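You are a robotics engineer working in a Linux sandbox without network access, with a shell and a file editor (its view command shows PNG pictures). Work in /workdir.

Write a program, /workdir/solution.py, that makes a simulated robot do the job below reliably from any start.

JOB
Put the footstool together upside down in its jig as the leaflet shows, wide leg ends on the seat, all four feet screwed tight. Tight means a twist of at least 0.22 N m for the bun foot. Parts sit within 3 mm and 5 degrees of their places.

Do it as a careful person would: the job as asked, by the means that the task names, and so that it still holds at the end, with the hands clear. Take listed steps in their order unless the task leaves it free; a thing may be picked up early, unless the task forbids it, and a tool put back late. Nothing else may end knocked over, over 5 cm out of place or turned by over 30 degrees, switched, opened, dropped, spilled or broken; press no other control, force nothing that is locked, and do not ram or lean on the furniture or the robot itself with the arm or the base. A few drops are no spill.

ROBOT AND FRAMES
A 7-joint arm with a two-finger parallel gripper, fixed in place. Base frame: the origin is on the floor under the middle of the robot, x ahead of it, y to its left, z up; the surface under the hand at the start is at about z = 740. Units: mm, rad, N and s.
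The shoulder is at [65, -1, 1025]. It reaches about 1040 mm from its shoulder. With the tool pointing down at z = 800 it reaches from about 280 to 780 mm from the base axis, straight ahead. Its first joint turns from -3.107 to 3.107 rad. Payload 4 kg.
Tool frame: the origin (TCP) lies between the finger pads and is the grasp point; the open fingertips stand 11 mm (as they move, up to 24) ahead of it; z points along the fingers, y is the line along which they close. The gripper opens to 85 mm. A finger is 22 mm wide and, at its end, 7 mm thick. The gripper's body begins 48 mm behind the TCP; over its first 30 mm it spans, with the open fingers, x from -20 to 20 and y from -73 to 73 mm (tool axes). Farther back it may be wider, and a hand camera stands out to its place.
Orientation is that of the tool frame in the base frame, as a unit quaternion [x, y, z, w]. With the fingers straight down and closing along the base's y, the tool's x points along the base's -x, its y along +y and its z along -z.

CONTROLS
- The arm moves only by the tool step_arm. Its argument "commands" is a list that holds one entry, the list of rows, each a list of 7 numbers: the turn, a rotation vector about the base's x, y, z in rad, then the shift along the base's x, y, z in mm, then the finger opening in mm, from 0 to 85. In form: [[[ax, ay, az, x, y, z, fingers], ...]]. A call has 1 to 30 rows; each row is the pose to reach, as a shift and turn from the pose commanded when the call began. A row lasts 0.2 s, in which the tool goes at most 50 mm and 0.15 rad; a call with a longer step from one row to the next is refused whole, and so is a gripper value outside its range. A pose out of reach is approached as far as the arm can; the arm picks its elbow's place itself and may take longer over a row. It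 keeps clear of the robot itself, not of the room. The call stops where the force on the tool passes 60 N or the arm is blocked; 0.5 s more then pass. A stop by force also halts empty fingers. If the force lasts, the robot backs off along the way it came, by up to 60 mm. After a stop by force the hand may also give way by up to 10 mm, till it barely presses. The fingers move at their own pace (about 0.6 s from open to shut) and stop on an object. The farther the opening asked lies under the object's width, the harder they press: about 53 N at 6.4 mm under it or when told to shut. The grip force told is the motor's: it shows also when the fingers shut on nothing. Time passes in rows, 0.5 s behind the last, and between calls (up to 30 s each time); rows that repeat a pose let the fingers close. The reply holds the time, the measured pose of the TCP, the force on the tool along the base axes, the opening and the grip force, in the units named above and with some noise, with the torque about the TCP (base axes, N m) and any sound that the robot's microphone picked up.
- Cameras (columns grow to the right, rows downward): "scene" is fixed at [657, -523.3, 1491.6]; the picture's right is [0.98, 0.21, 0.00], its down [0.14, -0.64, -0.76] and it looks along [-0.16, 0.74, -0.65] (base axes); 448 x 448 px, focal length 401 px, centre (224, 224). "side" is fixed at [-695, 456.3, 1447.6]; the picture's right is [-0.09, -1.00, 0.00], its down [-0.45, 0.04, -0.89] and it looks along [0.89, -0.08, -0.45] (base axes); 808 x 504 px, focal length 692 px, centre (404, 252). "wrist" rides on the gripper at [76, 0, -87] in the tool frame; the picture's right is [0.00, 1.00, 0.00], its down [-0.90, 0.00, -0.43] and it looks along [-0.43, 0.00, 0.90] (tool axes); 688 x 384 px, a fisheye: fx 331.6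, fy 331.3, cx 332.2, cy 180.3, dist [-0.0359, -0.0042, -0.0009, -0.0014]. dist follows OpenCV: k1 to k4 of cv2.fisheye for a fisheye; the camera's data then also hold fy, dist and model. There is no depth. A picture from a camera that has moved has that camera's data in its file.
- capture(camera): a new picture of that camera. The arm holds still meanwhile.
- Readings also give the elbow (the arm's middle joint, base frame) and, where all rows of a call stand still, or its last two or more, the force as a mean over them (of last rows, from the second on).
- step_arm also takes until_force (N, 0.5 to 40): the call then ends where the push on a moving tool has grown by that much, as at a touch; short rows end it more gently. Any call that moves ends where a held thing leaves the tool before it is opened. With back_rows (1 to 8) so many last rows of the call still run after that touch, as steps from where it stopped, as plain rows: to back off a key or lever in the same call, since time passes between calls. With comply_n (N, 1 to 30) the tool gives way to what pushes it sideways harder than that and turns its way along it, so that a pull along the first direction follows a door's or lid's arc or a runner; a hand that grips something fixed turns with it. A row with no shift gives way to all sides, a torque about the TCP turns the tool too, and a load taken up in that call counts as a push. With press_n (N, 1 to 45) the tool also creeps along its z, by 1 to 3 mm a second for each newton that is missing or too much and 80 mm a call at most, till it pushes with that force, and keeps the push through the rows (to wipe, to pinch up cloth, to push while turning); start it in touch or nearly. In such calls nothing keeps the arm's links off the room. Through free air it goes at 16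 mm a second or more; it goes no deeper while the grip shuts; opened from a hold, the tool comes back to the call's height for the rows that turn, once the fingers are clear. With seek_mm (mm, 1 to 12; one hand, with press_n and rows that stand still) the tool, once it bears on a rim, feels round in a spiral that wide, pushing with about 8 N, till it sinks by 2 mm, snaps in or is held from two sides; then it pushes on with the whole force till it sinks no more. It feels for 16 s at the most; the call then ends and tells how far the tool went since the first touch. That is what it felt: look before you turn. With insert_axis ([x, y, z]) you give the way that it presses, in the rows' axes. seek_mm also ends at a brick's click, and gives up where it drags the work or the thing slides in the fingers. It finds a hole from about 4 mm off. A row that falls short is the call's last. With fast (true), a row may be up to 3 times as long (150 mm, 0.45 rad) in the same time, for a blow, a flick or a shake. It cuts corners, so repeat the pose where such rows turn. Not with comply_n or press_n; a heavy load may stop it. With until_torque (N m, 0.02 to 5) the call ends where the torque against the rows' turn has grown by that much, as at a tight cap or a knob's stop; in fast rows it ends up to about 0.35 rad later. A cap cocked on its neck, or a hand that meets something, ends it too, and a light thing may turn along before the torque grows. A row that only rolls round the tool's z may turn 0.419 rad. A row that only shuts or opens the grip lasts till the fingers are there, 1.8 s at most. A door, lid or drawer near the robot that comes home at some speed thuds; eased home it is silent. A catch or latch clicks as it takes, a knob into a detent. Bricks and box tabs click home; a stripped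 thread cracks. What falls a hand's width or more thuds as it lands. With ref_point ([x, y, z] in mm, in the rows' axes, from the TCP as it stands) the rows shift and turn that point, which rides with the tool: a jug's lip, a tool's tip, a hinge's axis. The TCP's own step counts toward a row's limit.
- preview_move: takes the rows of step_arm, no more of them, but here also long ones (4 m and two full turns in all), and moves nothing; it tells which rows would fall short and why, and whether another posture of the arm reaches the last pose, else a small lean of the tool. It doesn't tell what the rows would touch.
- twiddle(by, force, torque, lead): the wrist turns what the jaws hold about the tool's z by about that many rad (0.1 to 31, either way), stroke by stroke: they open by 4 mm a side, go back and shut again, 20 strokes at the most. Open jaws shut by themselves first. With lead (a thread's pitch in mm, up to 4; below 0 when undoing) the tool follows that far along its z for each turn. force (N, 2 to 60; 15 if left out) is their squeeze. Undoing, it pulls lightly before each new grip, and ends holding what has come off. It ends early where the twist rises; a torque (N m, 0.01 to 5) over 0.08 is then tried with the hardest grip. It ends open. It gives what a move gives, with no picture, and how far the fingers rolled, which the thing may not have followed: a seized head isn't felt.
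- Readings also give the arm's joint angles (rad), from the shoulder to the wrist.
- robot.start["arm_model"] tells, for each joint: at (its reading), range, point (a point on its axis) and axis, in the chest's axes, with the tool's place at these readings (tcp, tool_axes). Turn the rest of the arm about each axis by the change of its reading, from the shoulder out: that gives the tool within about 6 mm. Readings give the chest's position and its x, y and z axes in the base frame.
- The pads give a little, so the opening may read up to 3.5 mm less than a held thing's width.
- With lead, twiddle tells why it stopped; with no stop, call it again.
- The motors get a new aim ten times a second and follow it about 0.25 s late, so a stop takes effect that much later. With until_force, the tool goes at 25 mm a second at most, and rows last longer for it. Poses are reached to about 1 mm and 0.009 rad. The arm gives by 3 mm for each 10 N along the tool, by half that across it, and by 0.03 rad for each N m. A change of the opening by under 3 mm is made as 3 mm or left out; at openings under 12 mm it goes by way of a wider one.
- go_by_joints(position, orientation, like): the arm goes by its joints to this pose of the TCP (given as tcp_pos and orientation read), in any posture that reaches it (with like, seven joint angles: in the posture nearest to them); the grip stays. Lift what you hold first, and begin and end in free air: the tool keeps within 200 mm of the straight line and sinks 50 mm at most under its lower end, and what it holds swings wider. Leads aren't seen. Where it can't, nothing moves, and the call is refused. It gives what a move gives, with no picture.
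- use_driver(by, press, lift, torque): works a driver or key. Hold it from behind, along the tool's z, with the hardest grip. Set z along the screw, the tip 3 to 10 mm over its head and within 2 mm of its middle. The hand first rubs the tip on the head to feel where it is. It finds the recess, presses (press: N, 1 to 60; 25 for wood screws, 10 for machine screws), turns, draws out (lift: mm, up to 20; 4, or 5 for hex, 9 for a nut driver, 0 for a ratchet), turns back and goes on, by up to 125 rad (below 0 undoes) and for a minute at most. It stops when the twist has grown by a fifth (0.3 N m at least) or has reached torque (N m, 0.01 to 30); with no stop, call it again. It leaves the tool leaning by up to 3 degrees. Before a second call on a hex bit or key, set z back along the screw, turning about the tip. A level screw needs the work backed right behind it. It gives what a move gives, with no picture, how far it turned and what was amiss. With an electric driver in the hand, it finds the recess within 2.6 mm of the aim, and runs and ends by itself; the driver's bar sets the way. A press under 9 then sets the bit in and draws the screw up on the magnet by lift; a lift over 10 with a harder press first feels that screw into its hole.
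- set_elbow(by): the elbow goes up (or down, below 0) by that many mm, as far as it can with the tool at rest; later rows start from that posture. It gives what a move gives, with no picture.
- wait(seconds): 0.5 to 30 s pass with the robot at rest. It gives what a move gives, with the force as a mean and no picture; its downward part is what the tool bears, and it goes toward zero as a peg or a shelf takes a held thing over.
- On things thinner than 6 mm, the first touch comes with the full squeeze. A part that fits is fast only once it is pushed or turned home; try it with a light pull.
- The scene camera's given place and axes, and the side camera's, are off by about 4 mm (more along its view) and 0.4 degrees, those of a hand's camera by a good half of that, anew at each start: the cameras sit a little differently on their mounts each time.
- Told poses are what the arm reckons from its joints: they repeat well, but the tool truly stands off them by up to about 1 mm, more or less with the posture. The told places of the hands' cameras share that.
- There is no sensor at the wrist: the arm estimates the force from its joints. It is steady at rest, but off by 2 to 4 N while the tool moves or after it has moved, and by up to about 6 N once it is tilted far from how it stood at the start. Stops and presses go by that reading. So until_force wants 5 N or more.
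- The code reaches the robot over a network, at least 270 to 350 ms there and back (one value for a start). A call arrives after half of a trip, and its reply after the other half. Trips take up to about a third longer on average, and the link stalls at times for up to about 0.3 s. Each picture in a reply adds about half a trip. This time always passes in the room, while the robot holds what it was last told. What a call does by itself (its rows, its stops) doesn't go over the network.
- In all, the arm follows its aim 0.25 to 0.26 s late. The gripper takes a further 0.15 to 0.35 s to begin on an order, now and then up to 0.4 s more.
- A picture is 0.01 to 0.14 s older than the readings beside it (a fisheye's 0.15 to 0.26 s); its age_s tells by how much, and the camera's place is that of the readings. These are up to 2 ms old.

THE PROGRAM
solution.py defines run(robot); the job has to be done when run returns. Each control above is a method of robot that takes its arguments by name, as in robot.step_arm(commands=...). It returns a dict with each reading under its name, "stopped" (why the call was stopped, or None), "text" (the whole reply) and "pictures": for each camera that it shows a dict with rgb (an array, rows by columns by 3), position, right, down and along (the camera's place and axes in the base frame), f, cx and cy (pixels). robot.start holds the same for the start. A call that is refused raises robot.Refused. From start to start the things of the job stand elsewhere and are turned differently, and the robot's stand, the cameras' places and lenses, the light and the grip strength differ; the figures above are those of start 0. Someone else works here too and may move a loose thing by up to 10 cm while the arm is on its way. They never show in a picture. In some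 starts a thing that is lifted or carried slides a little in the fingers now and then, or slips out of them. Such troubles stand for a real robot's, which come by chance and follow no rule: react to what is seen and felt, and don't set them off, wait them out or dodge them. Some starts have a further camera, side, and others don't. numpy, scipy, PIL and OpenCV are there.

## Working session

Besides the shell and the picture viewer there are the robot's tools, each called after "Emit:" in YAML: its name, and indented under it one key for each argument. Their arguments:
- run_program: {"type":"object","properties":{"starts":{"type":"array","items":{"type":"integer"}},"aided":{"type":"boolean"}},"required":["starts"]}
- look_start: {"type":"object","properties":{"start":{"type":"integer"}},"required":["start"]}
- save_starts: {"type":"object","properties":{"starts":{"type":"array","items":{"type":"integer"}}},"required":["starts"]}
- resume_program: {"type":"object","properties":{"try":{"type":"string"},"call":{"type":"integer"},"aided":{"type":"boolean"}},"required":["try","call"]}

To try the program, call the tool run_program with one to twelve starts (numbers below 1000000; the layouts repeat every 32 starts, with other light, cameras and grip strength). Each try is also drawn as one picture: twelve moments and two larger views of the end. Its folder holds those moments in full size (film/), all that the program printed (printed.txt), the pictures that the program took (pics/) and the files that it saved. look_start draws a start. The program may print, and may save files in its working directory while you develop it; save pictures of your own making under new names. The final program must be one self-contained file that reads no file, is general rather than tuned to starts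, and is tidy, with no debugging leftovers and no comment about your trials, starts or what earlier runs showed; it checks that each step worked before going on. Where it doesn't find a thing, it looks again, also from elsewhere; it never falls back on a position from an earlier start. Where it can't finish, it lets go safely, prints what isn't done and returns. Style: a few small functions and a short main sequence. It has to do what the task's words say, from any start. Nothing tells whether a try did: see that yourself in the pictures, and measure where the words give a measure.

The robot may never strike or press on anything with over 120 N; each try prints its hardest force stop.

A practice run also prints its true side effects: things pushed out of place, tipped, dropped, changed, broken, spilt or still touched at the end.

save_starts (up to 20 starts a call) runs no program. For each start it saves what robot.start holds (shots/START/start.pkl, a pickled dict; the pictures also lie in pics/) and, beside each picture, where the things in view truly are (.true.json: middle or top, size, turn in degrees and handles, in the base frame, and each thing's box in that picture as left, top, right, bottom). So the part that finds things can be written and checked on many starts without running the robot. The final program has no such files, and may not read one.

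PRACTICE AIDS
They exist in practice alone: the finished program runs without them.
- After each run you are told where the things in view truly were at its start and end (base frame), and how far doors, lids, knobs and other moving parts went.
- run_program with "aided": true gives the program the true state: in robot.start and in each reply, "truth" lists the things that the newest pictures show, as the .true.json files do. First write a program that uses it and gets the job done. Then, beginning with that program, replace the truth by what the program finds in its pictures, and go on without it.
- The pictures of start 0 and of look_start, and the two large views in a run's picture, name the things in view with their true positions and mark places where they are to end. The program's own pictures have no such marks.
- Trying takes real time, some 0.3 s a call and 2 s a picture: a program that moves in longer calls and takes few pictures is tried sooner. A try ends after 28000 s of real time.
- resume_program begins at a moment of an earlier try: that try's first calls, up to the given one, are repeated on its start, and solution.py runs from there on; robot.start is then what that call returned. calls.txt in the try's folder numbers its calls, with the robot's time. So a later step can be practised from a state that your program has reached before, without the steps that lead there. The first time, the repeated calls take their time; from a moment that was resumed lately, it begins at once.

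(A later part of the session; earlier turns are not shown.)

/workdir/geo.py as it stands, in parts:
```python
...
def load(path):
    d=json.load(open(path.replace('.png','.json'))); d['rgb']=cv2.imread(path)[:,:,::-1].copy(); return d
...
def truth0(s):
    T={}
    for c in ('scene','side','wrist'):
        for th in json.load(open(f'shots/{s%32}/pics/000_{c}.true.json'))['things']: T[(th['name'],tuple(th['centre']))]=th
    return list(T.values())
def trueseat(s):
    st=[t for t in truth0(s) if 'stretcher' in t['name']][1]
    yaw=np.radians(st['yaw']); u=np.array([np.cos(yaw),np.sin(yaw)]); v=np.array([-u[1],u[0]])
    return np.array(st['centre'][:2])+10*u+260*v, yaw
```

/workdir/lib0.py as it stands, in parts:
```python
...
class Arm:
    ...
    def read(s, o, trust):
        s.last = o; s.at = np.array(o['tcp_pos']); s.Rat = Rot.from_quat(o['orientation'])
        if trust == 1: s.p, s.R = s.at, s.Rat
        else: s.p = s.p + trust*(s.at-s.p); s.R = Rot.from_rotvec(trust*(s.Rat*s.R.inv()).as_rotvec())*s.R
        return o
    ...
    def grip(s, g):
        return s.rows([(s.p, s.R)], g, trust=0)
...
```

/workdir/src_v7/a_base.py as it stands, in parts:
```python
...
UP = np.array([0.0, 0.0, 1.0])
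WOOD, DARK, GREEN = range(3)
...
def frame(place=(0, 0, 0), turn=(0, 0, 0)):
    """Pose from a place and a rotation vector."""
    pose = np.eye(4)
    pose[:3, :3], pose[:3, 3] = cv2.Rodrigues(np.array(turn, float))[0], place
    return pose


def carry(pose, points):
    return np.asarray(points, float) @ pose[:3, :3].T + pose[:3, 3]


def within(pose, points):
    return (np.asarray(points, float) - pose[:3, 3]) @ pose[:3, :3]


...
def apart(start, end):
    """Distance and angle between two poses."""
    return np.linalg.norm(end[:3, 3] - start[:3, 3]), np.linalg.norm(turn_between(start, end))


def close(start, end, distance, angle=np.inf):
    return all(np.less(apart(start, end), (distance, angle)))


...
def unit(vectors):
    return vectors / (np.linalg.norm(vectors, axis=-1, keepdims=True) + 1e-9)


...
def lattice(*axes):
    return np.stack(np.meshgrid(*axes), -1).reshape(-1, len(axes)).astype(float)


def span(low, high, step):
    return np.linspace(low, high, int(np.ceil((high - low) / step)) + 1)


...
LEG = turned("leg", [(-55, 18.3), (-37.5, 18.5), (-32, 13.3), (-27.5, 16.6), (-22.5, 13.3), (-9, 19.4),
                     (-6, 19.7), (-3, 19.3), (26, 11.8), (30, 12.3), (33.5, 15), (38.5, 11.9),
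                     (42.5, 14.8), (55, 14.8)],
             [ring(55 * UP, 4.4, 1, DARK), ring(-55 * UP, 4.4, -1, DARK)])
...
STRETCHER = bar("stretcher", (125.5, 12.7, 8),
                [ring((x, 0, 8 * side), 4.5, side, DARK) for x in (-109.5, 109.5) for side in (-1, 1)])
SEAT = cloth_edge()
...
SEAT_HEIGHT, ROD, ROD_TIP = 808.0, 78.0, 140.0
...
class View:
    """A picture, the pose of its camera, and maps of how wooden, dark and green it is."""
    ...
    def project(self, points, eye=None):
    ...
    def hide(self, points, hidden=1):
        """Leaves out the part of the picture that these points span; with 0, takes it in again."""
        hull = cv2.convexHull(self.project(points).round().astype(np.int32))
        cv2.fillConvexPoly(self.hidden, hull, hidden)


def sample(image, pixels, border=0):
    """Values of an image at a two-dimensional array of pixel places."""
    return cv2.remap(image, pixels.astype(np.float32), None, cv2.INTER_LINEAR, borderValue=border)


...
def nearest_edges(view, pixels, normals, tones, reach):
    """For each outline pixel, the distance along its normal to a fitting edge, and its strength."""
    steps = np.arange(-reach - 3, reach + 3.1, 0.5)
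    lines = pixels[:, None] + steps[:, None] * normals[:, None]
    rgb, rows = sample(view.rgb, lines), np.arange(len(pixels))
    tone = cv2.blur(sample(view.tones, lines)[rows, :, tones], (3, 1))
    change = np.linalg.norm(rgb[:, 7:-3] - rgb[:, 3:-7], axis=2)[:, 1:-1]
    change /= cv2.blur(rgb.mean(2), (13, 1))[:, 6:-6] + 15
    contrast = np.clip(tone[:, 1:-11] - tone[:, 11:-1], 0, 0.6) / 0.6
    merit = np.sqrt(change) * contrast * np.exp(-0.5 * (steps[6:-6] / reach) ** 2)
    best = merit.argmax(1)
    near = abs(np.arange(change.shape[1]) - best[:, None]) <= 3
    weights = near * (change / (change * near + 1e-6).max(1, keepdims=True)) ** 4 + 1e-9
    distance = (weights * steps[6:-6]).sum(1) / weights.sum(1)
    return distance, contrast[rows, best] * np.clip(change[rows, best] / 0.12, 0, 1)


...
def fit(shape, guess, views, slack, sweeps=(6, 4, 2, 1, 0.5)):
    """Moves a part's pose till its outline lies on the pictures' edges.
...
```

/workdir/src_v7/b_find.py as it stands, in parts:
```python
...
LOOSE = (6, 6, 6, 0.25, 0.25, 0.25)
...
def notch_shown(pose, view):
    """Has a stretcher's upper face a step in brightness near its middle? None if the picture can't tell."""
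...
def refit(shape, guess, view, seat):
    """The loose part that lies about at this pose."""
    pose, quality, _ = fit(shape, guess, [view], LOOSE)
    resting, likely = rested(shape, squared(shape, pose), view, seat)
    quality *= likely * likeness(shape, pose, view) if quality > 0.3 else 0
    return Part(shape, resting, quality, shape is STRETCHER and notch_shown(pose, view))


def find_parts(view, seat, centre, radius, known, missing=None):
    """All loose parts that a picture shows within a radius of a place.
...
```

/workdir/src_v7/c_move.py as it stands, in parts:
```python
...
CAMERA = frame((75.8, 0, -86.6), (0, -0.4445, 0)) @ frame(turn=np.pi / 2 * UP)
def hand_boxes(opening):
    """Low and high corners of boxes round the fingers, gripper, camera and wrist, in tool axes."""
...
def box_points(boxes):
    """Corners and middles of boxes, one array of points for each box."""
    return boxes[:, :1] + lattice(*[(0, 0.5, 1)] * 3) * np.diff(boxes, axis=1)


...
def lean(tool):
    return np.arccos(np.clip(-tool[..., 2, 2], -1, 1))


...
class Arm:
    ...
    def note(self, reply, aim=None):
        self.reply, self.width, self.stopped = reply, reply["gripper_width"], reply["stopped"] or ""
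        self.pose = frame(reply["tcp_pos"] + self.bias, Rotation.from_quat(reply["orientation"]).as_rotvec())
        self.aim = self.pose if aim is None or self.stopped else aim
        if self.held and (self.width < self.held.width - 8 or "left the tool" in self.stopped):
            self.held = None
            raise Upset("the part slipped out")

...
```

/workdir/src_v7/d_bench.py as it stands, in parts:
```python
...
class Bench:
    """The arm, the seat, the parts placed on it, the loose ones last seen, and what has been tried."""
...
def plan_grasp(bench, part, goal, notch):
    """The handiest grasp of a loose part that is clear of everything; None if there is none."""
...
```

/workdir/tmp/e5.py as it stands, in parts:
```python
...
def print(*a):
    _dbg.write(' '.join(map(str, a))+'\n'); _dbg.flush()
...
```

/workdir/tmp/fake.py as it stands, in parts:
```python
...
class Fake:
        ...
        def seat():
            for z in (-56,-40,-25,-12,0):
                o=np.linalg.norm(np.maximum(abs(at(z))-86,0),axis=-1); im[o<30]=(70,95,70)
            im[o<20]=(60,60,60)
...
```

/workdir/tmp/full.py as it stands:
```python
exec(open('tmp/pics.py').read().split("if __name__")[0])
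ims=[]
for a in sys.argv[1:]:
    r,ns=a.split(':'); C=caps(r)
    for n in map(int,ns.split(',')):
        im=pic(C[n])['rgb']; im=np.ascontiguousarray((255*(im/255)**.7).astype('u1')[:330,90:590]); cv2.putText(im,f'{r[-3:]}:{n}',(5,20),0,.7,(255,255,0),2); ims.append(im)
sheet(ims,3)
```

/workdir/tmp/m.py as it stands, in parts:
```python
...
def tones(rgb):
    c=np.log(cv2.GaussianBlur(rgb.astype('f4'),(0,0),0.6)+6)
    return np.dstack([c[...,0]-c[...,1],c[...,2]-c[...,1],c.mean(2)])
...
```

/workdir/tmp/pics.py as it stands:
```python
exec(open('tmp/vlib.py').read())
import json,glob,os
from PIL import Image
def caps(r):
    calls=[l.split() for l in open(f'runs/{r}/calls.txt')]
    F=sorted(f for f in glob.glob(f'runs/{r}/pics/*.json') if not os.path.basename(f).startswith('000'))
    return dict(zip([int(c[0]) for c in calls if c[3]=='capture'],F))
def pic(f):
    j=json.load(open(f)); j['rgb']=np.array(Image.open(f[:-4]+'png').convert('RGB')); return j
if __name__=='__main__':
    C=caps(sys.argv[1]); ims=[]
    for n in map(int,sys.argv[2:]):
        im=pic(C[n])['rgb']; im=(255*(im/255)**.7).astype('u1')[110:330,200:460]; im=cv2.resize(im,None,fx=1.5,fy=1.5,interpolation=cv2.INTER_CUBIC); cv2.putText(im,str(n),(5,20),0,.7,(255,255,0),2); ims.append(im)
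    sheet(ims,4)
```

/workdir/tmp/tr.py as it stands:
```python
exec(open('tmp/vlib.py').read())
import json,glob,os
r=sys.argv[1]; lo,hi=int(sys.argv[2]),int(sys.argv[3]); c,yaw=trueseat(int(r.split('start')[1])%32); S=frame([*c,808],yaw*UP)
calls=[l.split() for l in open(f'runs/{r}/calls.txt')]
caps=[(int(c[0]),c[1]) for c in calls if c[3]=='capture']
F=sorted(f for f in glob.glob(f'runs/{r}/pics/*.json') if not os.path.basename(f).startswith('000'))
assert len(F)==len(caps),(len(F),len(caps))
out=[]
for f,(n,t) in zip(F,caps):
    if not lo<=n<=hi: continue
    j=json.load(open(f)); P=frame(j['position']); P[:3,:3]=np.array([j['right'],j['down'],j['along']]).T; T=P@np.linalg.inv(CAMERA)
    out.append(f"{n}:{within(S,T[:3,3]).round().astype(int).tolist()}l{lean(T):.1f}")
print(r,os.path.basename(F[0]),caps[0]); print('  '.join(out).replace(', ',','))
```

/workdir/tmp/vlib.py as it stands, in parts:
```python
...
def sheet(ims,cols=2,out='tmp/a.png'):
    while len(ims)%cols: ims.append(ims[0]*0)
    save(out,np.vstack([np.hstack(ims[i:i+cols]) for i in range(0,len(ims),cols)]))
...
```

View /workdir/tmp/a.png

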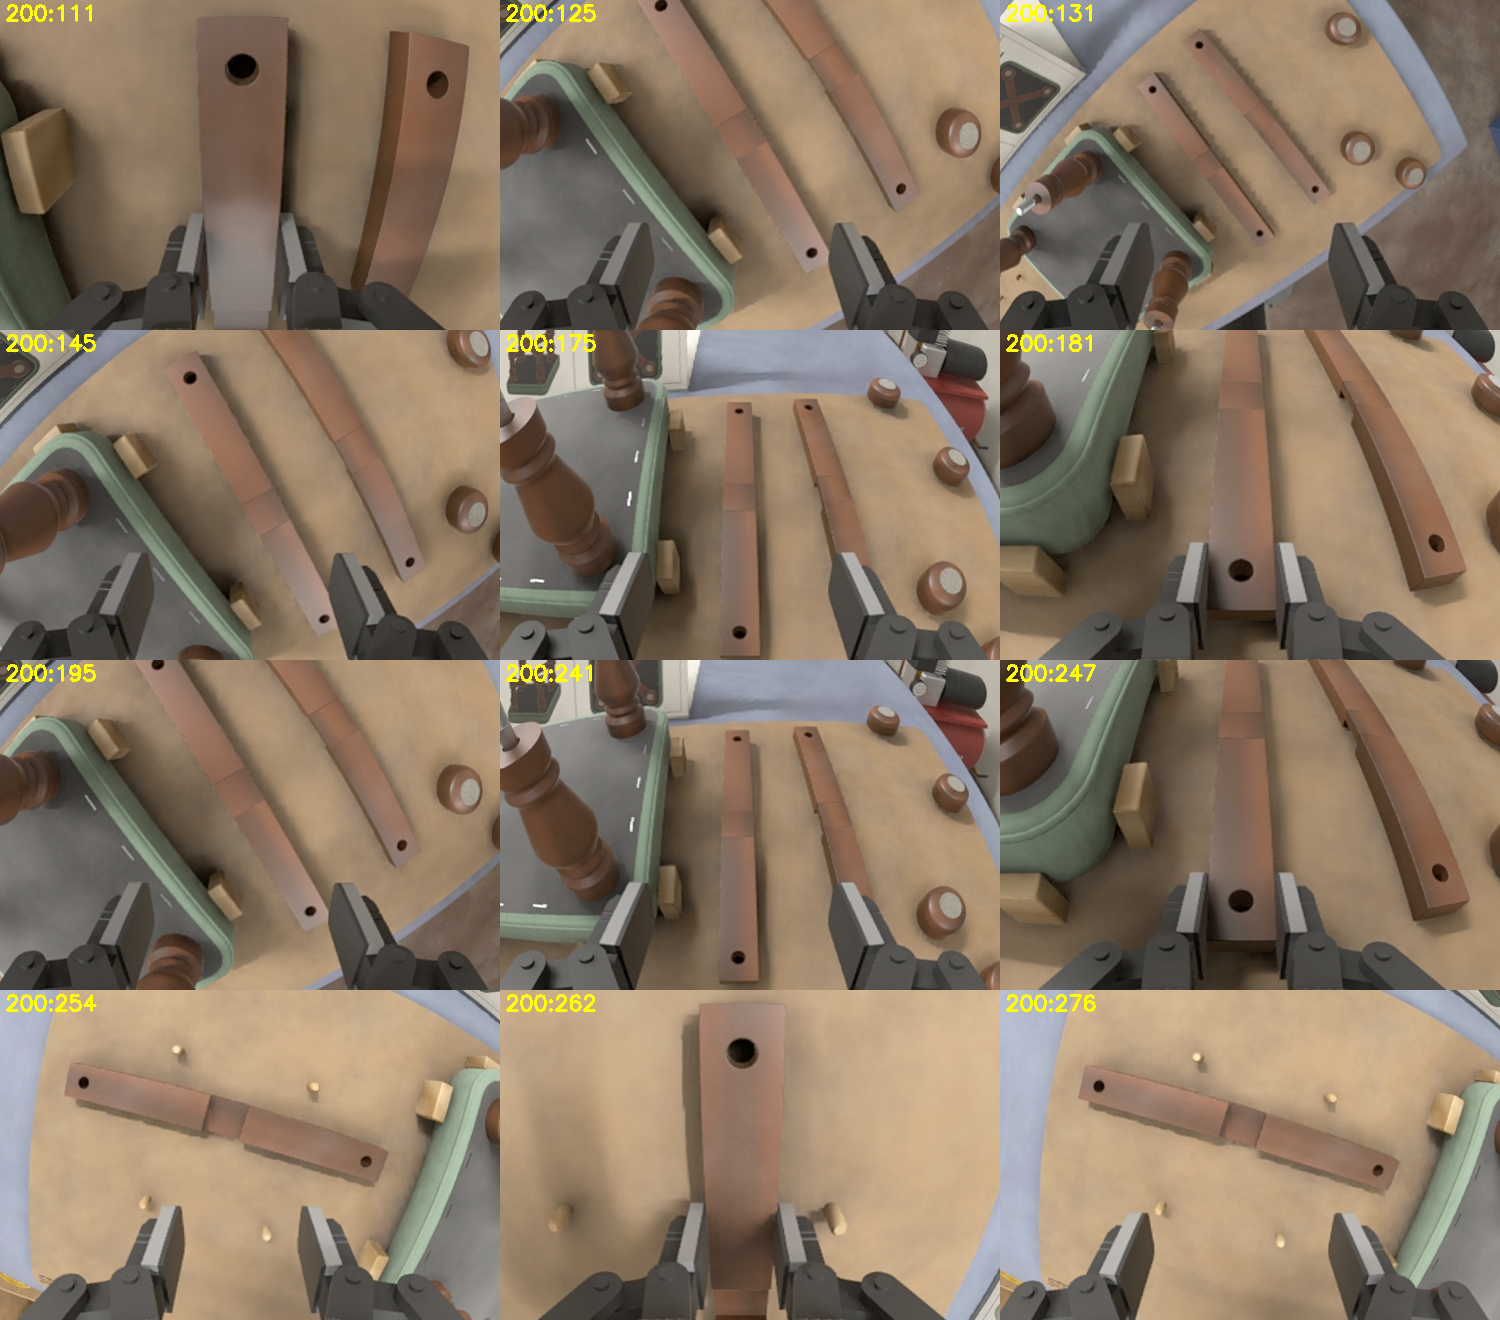

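```bash
cd /workdir; export OMP_NUM_THREADS=1; cat > tmp/t13.py <<'E'
exec(open('tmp/pics.py').read().split("if __name__")[0])
class Fin:
    def __init__(s,r):
        s.C=C=caps(r); c,yaw=trueseat(int(r.split('start')[1])%32); g=frame([*c,808],yaw*UP); s.mount,s.white=np.eye(4),1.
        V=[s.view(n,85) for n in list(C)[:6]]
        s.seat,q,s.mount=fit(SEAT,g,V,(15,15,0,0,0,.1,3,3,4,.005,.005,.005))
        px=np.vstack([sample(v.rgb,v.project(carry(s.seat,lattice(span(-60,60,10),span(-60,60,10),[0])))[None])[0] for v in V])+1
        s.white=np.median(px/px.mean(1,keepdims=True),0)
    def view(s,n,w,placed=()):
        v=View(pic(s.C[n]),s.mount,s.white); v.tool=v.told@np.linalg.inv(CAMERA)
        for sh,gg in placed: v.hide(carry(s.seat@gg,sh.bulk))
        for p in box_points(hand_boxes(w)[:10]): v.hide(carry(v.tool,p))
        return v
RODS=lattice((ROD,-ROD),(-ROD,ROD))
G=[(LEG,frame((*r,55))) for r in RODS]+[(STRETCHER,frame(118*UP,a*UP)) for a in (-np.pi/4,np.pi/4)]
def step(pose,view):
    x, y = np.meshgrid(span(-20, 20, 1), span(-7, 7, 2))
    pixels = view.project(carry(pose, np.dstack([x, y, 0 * x + 8])))
    light = np.log(sample(view.rgb, pixels).mean((0, 2)) + 8)
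    return abs(light[4:] - light[:-4]).max()
class Rb: start={'gripper_width':70,'stopped':None,'tcp_pos':[400,0,1000],'orientation':[0,1,0,0]}
if __name__=='__main__':
  F=Fin('024_start200'); b=Bench(Rb()); b.seat=F.seat; b.placed=G[:4]
  for n in (102,104,125,131,145,148,175,195,215,241,254,256,276,295):
    v=F.view(n,70,G[:4]); P=find_parts(v,F.seat,v.tool[:3,3],260,[]); b.loose=P
    for p in P:
        if p.shape is STRETCHER:
            g=plan_grasp(b,p._replace(notch=True),G[4][1],True)
            print(n,within(F.seat,p.pose[:3,3]).round(),'q',round(p.quality,2),'notch',p.notch,'step',round(float(step(p.pose,v)),2),'dist',round(apart(p.pose,v.eye)[0]),'grasp',g and (round(lean(g.tool),2),g.held.grip[0,3].round()))
E
timeout 500 python3 tmp/t13.py
```

```text
102 [  -7. -259.  -48.] q 0.74 notch False step 0.09 dist 236 grasp (np.float64(0.0), np.float64(45.0))
104 [  -8. -195.  -48.] q 0.93 notch True step 1.39 dist 234 grasp (np.float64(0.0), np.float64(45.0))
104 [  -9. -259.  -48.] q 0.66 notch None step 0.22 dist 243 grasp (np.float64(0.0), np.float64(45.0))
125 [ -13. -177.  -48.] q 0.94 notch False step 0.14 dist 238 grasp (np.float64(0.0), np.float64(45.0))
125 [ -12. -259.  -48.] q 0.88 notch False step 0.1 dist 245 grasp (np.float64(0.0), np.float64(45.0))
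131 [  -7. -260.  -48.] q 0.87 notch None step 0.06 dist 387 grasp (np.float64(0.0), np.float64(45.0))
131 [ -11. -177.  -48.] q 0.85 notch None step 0.11 dist 398 grasp (np.float64(0.0), np.float64(45.0))
145 [ -13. -178.  -48.] q 0.91 notch False step 0.11 dist 246 grasp (np.float64(0.0), np.float64(45.0))
145 [ -14. -259.  -48.] q 0.88 notch False step 0.07 dist 253 grasp (np.float64(0.0), np.float64(45.0))
148 [  -9. -259.  -48.] q 0.94 notch False step 0.1 dist 237 grasp (np.float64(0.0), np.float64(45.0))
148 [ -14. -178.  -48.] q 0.78 notch False step 0.15 dist 257 grasp (np.float64(0.0), np.float64(45.0))
175 [ -13. -177.  -48.] q 0.88 notch False step 0.1 dist 273 grasp (np.float64(0.0), np.float64(45.0))
175 [  -9. -258.  -48.] q 0.87 notch False step 0.06 dist 290 grasp (np.float64(0.0), np.float64(45.0))
195 [ -14. -175.  -48.] q 0.92 notch False step 0.13 dist 237 grasp (np.float64(0.0), np.float64(45.0))
195 [ -12. -259.  -48.] q 0.86 notch False step 0.09 dist 245 grasp (np.float64(0.0), np.float64(45.0))
215 [ -18. -175.  -48.] q 0.97 notch False step 0.1 dist 240 grasp (np.float64(0.0), np.float64(45.0))
215 [ -11. -259.  -48.] q 0.94 notch False step 0.1 dist 248 grasp (np.float64(0.0), np.float64(45.0))
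241 [ -13. -174.  -48.] q 0.93 notch False step 0.1 dist 275 grasp (np.float64(0.0), np.float64(45.0))
241 [  -8. -258.  -48.] q 0.9 notch False step 0.06 dist 293 grasp (np.float64(0.0), np.float64(45.0))
254 [ 10. 275. -48.] q 0.95 notch True step 0.52 dist 237 grasp (np.float64(0.0), np.float64(45.0))
256 [ 10. 275. -48.] q 0.9 notch True step 0.79 dist 238 grasp (np.float64(0.0), np.float64(45.0))
276 [ 11. 276. -48.] q 0.95 notch True step 0.45 dist 238 grasp (np.float64(0.0), np.float64(45.0))
295 [  -8. -260.  -48.] q 0.92 notch False step 0.12 dist 234 grasp (np.float64(0.0), np.float64(45.0))
```

```bash
cd /workdir; export OMP_NUM_THREADS=1; cat > tmp/t14.py <<'E'
exec(open('tmp/t13.py').read().split("if __name__=='__main__':\n  F")[0])
out=[]
for r in sys.argv[2:]:
    F=Fin(r); n0=int(r.split('start')[1])%32
    T=[(frame(t['centre'],np.radians(t['yaw'])*UP),t['tilt']==0) for t in truth0(n0) if 'stretcher' in t['name']]
    if r=='024_start200': T.append((F.seat@frame((-13,-176,-48)),True)); T.append((F.seat@frame((10,275,-48),np.pi/2*UP),True))
    tw=[int(l.split()[0]) for l in open(f'runs/{r}/calls.txt') if 'twiddle' in l]
    for n in F.C:
        if n>tw[0]: break
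        j=json.load(open(F.C[n])); eye=np.array(j['position'])
        near=[(P,t) for P,t in T if np.linalg.norm(P[:3,3]-eye)<470 and unit(eye-P[:3,3])[2]>.6]
        if not near: continue
        v=F.view(n,70,G[:4] if n>40 else ())
        for P,t in near:
            if sample(v.hidden,v.project(P[None,None,:3,3]),1)[0,0]: continue
            pose,q,_=fit(STRETCHER,P,[v],LOOSE); p=refit(STRETCHER,P,v,F.seat)
            if p.quality>.55 and close(p.pose,P,12,.1): out.append(dict(r=r,n=n,pose=pose,rest=p.pose,true=t,q=p.quality,mount=F.mount,white=F.white,f=F.C[n],hidden=np.packbits(v.hidden>0)))
    print(r,len(out),flush=True)
pickle.dump(out,open(sys.argv[1],'wb'))
E
(timeout 560 python3 tmp/t14.py tmp/n1.pkl $(ls runs | grep ^022_) > tmp/o1.txt 2>&1 &); timeout 560 python3 tmp/t14.py tmp/n2.pkl $(ls runs | grep ^024_); sleep 10; cat tmp/o1.txt
```

```text
024_start192 28
024_start193 52
024_start195 88
024_start197 117
024_start199 148
024_start200 234
024_start201 260
024_start203 290
024_start204 329
024_start206 355
024_start208 384
024_start209 407
022_start162 37
022_start164 60
022_start166 93
022_start170 186
022_start173 213
022_start175 263
022_start180 284
022_start183 317
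022_start184 348
022_start189 389
022_start190 412
022_start191 437
```

```bash
cd /workdir; export OMP_NUM_THREADS=1; cat > tmp/t15.py <<'E'
exec(open('tmp/t13.py').read().split("if __name__=='__main__':\n  F")[0])
D=pickle.load(open('tmp/n1.pkl','rb'))+pickle.load(open('tmp/n2.pkl','rb'))
rows=[]
for d in D:
    v=View(pic(d['f']),d['mount'],d['white']); v.hidden=np.unpackbits(d['hidden']).reshape(384,688).astype('f4'); pose=d['pose']
    e=within(pose,v.eye[:3,3]); s=-np.sign(e[1])
    def px(xs,y,z): return v.project(carry(pose,lattice(xs,[y],[z])))[None]
    band=px(span(-7,7,2),s*12.7,4); flank=px([-28,-24,-20,20,24,28],s*12.7,4)
    a,b,c=px([0],s*12.7,8)[0,0],px([0],s*12.7,0)[0,0],px([5],s*12.7,8)[0,0]; t=unit(c-a); w=abs((b-a)@[-t[1],t[0]])
    outs=px([-28,-24,-20,20,24,28],s*12.7,12)
    W=v.tones[...,WOOD]; hid=any(sample(v.hidden,p,1).any() for p in (band,flank,outs))
    rows.append([d['true'],w,sample(W,band).mean(),sample(W,flank).mean(),sample(W,outs).mean(),hid,step(pose,v),np.linalg.norm(e),abs(e[0])/e[2],abs(e[1])/e[2],{None:-1,False:0,True:1}[notch_shown(pose,v)],d['q']])
R=np.array(rows,float); pickle.dump(R,open('tmp/n3.pkl','wb'))
print('old verdicts',{(t,k):int(((R[:,0]==t)&(R[:,10]==k)).sum()) for t in (0,1) for k in (-1,0,1)})
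for lo,hi in ((0,1.5),(1.5,2.5),(2.5,3),(3,3.5),(3.5,4),(4,5),(5,20)):
    for t in (0,1):
        q=R[(R[:,0]==t)&(R[:,1]>=lo)&(R[:,1]<hi)&(R[:,5]==0)]
        if len(q):
            g=q[:,3]-q[:,2]; c=q[:,3]-q[:,4]
            print(lo,hi,'notch',t,len(q),'gap',np.percentile(g,[0,10,50,90,100]),'contrast',np.percentile(c,[0,10,50]))
E
timeout 560 python3 tmp/t15.py
```

```text
old verdicts {(0, -1): 319, (0, 0): 89, (0, 1): 0, (1, -1): 347, (1, 0): 13, (1, 1): 76}
0 1.5 notch 0 51 gap [-0.05 -0.01  0.02  0.1   0.23] contrast [0.   0.01 0.11]
0 1.5 notch 1 60 gap [-0.05 -0.01  0.33  0.57  0.92] contrast [0.01 0.02 0.15]
1.5 2.5 notch 0 62 gap [-0.02 -0.    0.    0.01  0.32] contrast [0.07 0.22 0.62]
1.5 2.5 notch 1 124 gap [-0.04  0.1   0.23  0.4   0.61] contrast [0.01 0.21 0.33]
2.5 3 notch 0 69 gap [-0.   -0.    0.    0.    0.45] contrast [0.08 0.38 0.69]
2.5 3 notch 1 33 gap [-0.01  0.    0.46  0.74  0.99] contrast [0.06 0.1  0.64]
3 3.5 notch 0 34 gap [-0.02  0.    0.    0.4   0.51] contrast [0.29 0.41 0.69]
3 3.5 notch 1 38 gap [0.12 0.21 0.67 0.76 0.86] contrast [0.06 0.09 0.72]
3.5 4 notch 0 26 gap [0.   0.   0.   0.   0.01] contrast [0.72 0.77 0.83]
3.5 4 notch 1 15 gap [0.23 0.37 0.64 0.73 0.83] contrast [0.58 0.69 0.75]
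4 5 notch 0 18 gap [0.   0.   0.   0.   0.34] contrast [0.49 0.77 0.89]
4 5 notch 1 23 gap [0.   0.57 0.69 0.83 0.85] contrast [0.58 0.71 0.81]
5 20 notch 0 9 gap [0.   0.   0.   0.36 0.38] contrast [0.48 0.55 0.92]
5 20 notch 1 3 gap [0.85 0.85 0.88 0.9  0.9 ] contrast [0.8  0.82 0.9 ]
```

```bash
cd /workdir; export OMP_NUM_THREADS=1; cat > tmp/t16.py <<'E'
exec(open('tmp/t13.py').read().split("if __name__=='__main__':\n  F")[0])
D=pickle.load(open('tmp/n1.pkl','rb'))+pickle.load(open('tmp/n2.pkl','rb')); R=pickle.load(open('tmp/n3.pkl','rb'))
g=R[:,3]-R[:,2]
print([(D[k]['r'][-3:],D[k]['n']) for k in np.flatnonzero((R[:,0]==1)&(R[:,10]==0))])
bad=np.flatnonzero((R[:,5]==0)&(R[:,1]>=3)&np.where(R[:,0]==1,g<.45,g>.2))
ims=[]
for k in bad[:30]:
    d=D[k]; v=View(pic(d['f']),d['mount'],d['white']); c=v.project(d['pose'][:3,3]).round().astype(int)
    im=cv2.getRectSubPix((255*(v.lens['rgb']/255)**.7).astype('u1'),(81,81),tuple(map(float,c))); im=cv2.resize(im,None,fx=3,fy=3,interpolation=cv2.INTER_CUBIC)
    s=-np.sign(within(d['pose'],v.eye[:3,3])[1])
    for p in v.project(carry(d['pose'],lattice([-28,-20,-7,0,7,20,28],[s*12.7],[4]))): cv2.circle(im,tuple(((p-c+40)*3+1).round().astype(int).tolist()),1,(0,255,255),-1)
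    cv2.putText(im,f"{d['r'][-3:]}:{d['n']} T{R[k,0]:.0f} w{R[k,1]:.1f} g{g[k]:.2f}",(3,14),0,.5,(255,255,0),1); cv2.putText(im,f"d{R[k,7]:.0f} x{R[k,8]:.1f} y{R[k,9]:.1f}",(3,234),0,.5,(255,255,0),1); ims.append(im)
print(len(bad)); sheet(ims,6)
E
timeout 560 python3 tmp/t16.py
```

```text
[('200', 125), ('200', 145), ('200', 148), ('200', 175), ('200', 177), ('200', 179), ('200', 181), ('200', 195), ('200', 215), ('200', 241), ('200', 243), ('200', 245), ('200', 247)]
32
```

View /workdir/tmp/a.png

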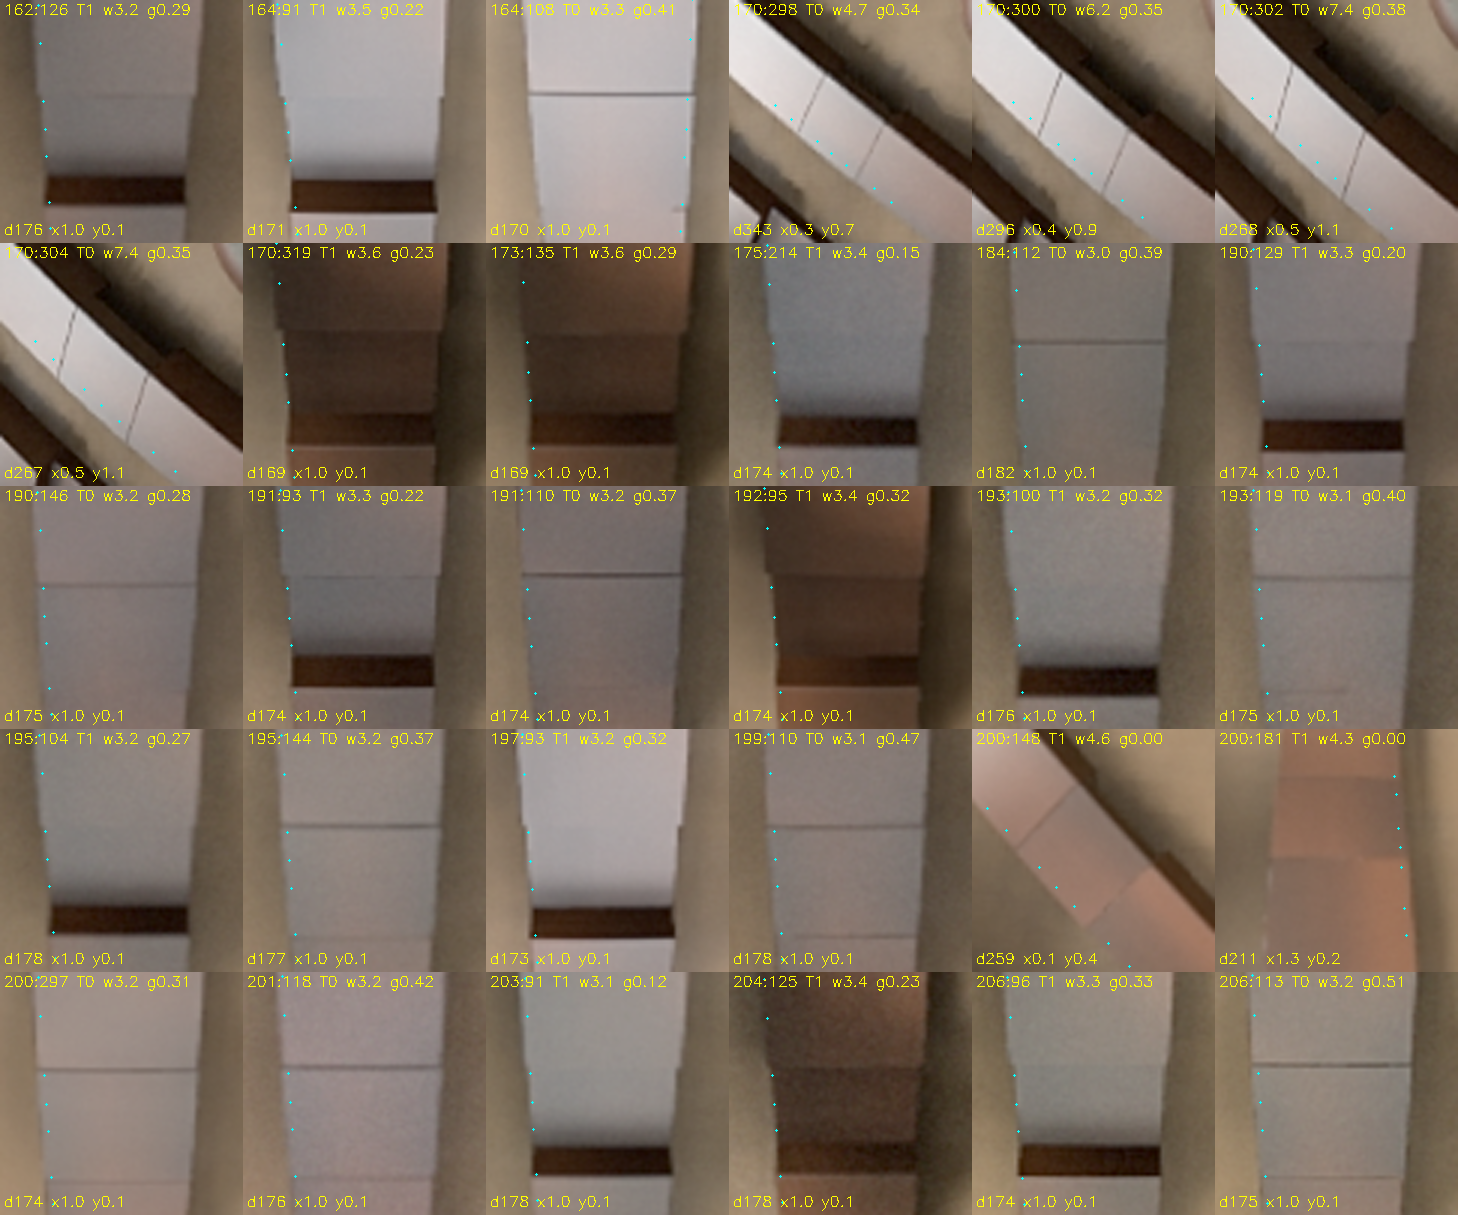

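```bash
cd /workdir; export OMP_NUM_THREADS=1; cat > tmp/t17.py <<'E'
exec(open('tmp/t13.py').read().split("if __name__=='__main__':\n  F")[0])
F=Fin('024_start200'); ims=[]
for n,y in ((100,-195),(102,-195),(104,-195),(125,-177),(141,-177),(148,-177),(143,-177),(254,275)):
    v=F.view(n,70); c=v.project(carry(F.seat,[-10,y,-44])); k=int(70*240/np.linalg.norm(v.eye[:3,3]-carry(F.seat,[-10,y,-44])))*2
    im=cv2.getRectSubPix((255*(v.lens['rgb']/255)**.6).astype('u1'),(k,k),tuple(map(float,c))); im=cv2.resize(im,(380,380),interpolation=cv2.INTER_CUBIC); cv2.putText(im,str(n),(5,20),0,.7,(255,255,0),2); ims.append(im)
sheet(ims,4)
E
python3 tmp/t17.py
```

```text
(no output)
```

View /workdir/tmp/a.png

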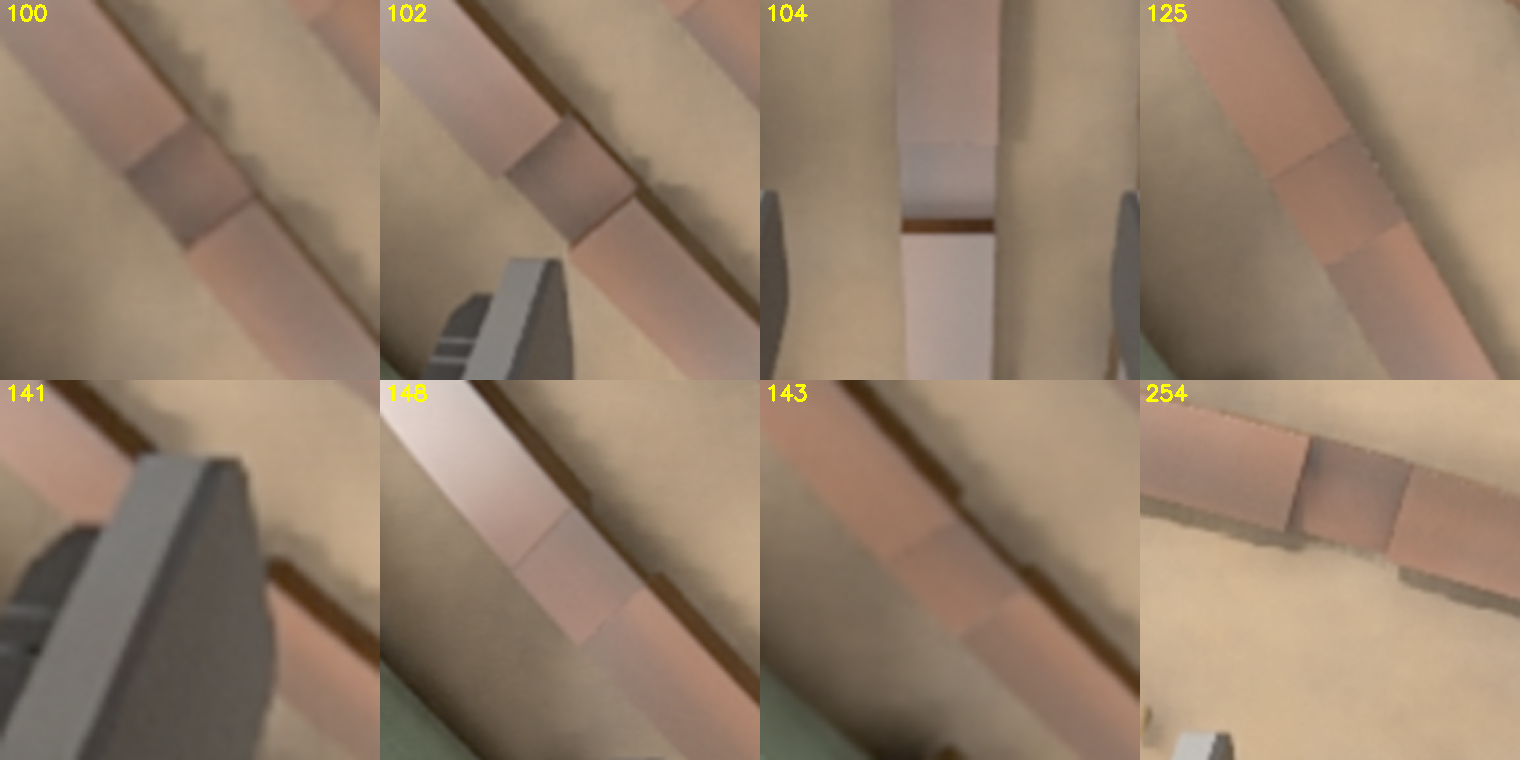

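```bash
cd /workdir; export OMP_NUM_THREADS=1; python3 tmp/full.py 024_start208:23,35,71 024_start195:108,120,122 024_start192:203,205,222 024_start204:264,273,279; sed -n 24,30p runs/024_start208/calls.txt; sed -n 205,215p runs/024_start192/calls.txt; sed -n 264,272p runs/024_start204/calls.txt;  python3 tmp/tr.py 024_start208 86 130
```

```text
24 52.9 s step_arm
25 54.4 s step_arm
26 55.5 s step_arm
27 56.7 s step_arm
28 58.8 s go_by_joints
29 60.7 s step_arm
30 63.5 s step_arm
205 511.2 s capture
206 517.4 s step_arm
207 520.2 s step_arm
208 521.5 s step_arm
209 523.0 s step_arm
210 524.4 s step_arm
211 527.6 s step_arm
212 528.7 s step_arm
213 530.5 s go_by_joints
214 532.0 s step_arm
215 534.8 s step_arm
264 705.3 s capture
265 711.8 s step_arm
266 714.5 s step_arm
267 716.0 s step_arm
268 717.4 s step_arm
269 722.7 s step_arm
270 724.5 s step_arm
271 726.0 s go_by_joints
272 728.3 s step_arm
024_start208 004_wrist.json (3, '9.9')
88:[166,263,59]l0.3  90:[178,263,12]l0.3  93:[191,264,-35]l0.3  95:[192,264,-35]l0.3  102:[17,384,70]l0.7  104:[12,382,20]l0.8  106:[13,381,-28]l0.8  108:[13,381,-28]l0.8  114:[-30,344,147]l0.0  116:[-32,343,85]l0.0  118:[-31,343,48]l0.0  120:[-31,343,48]l0.0  122:[-77,78,269]l0.0  124:[-77,79,258]l0.0  127:[-78,78,234]l0.0
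```

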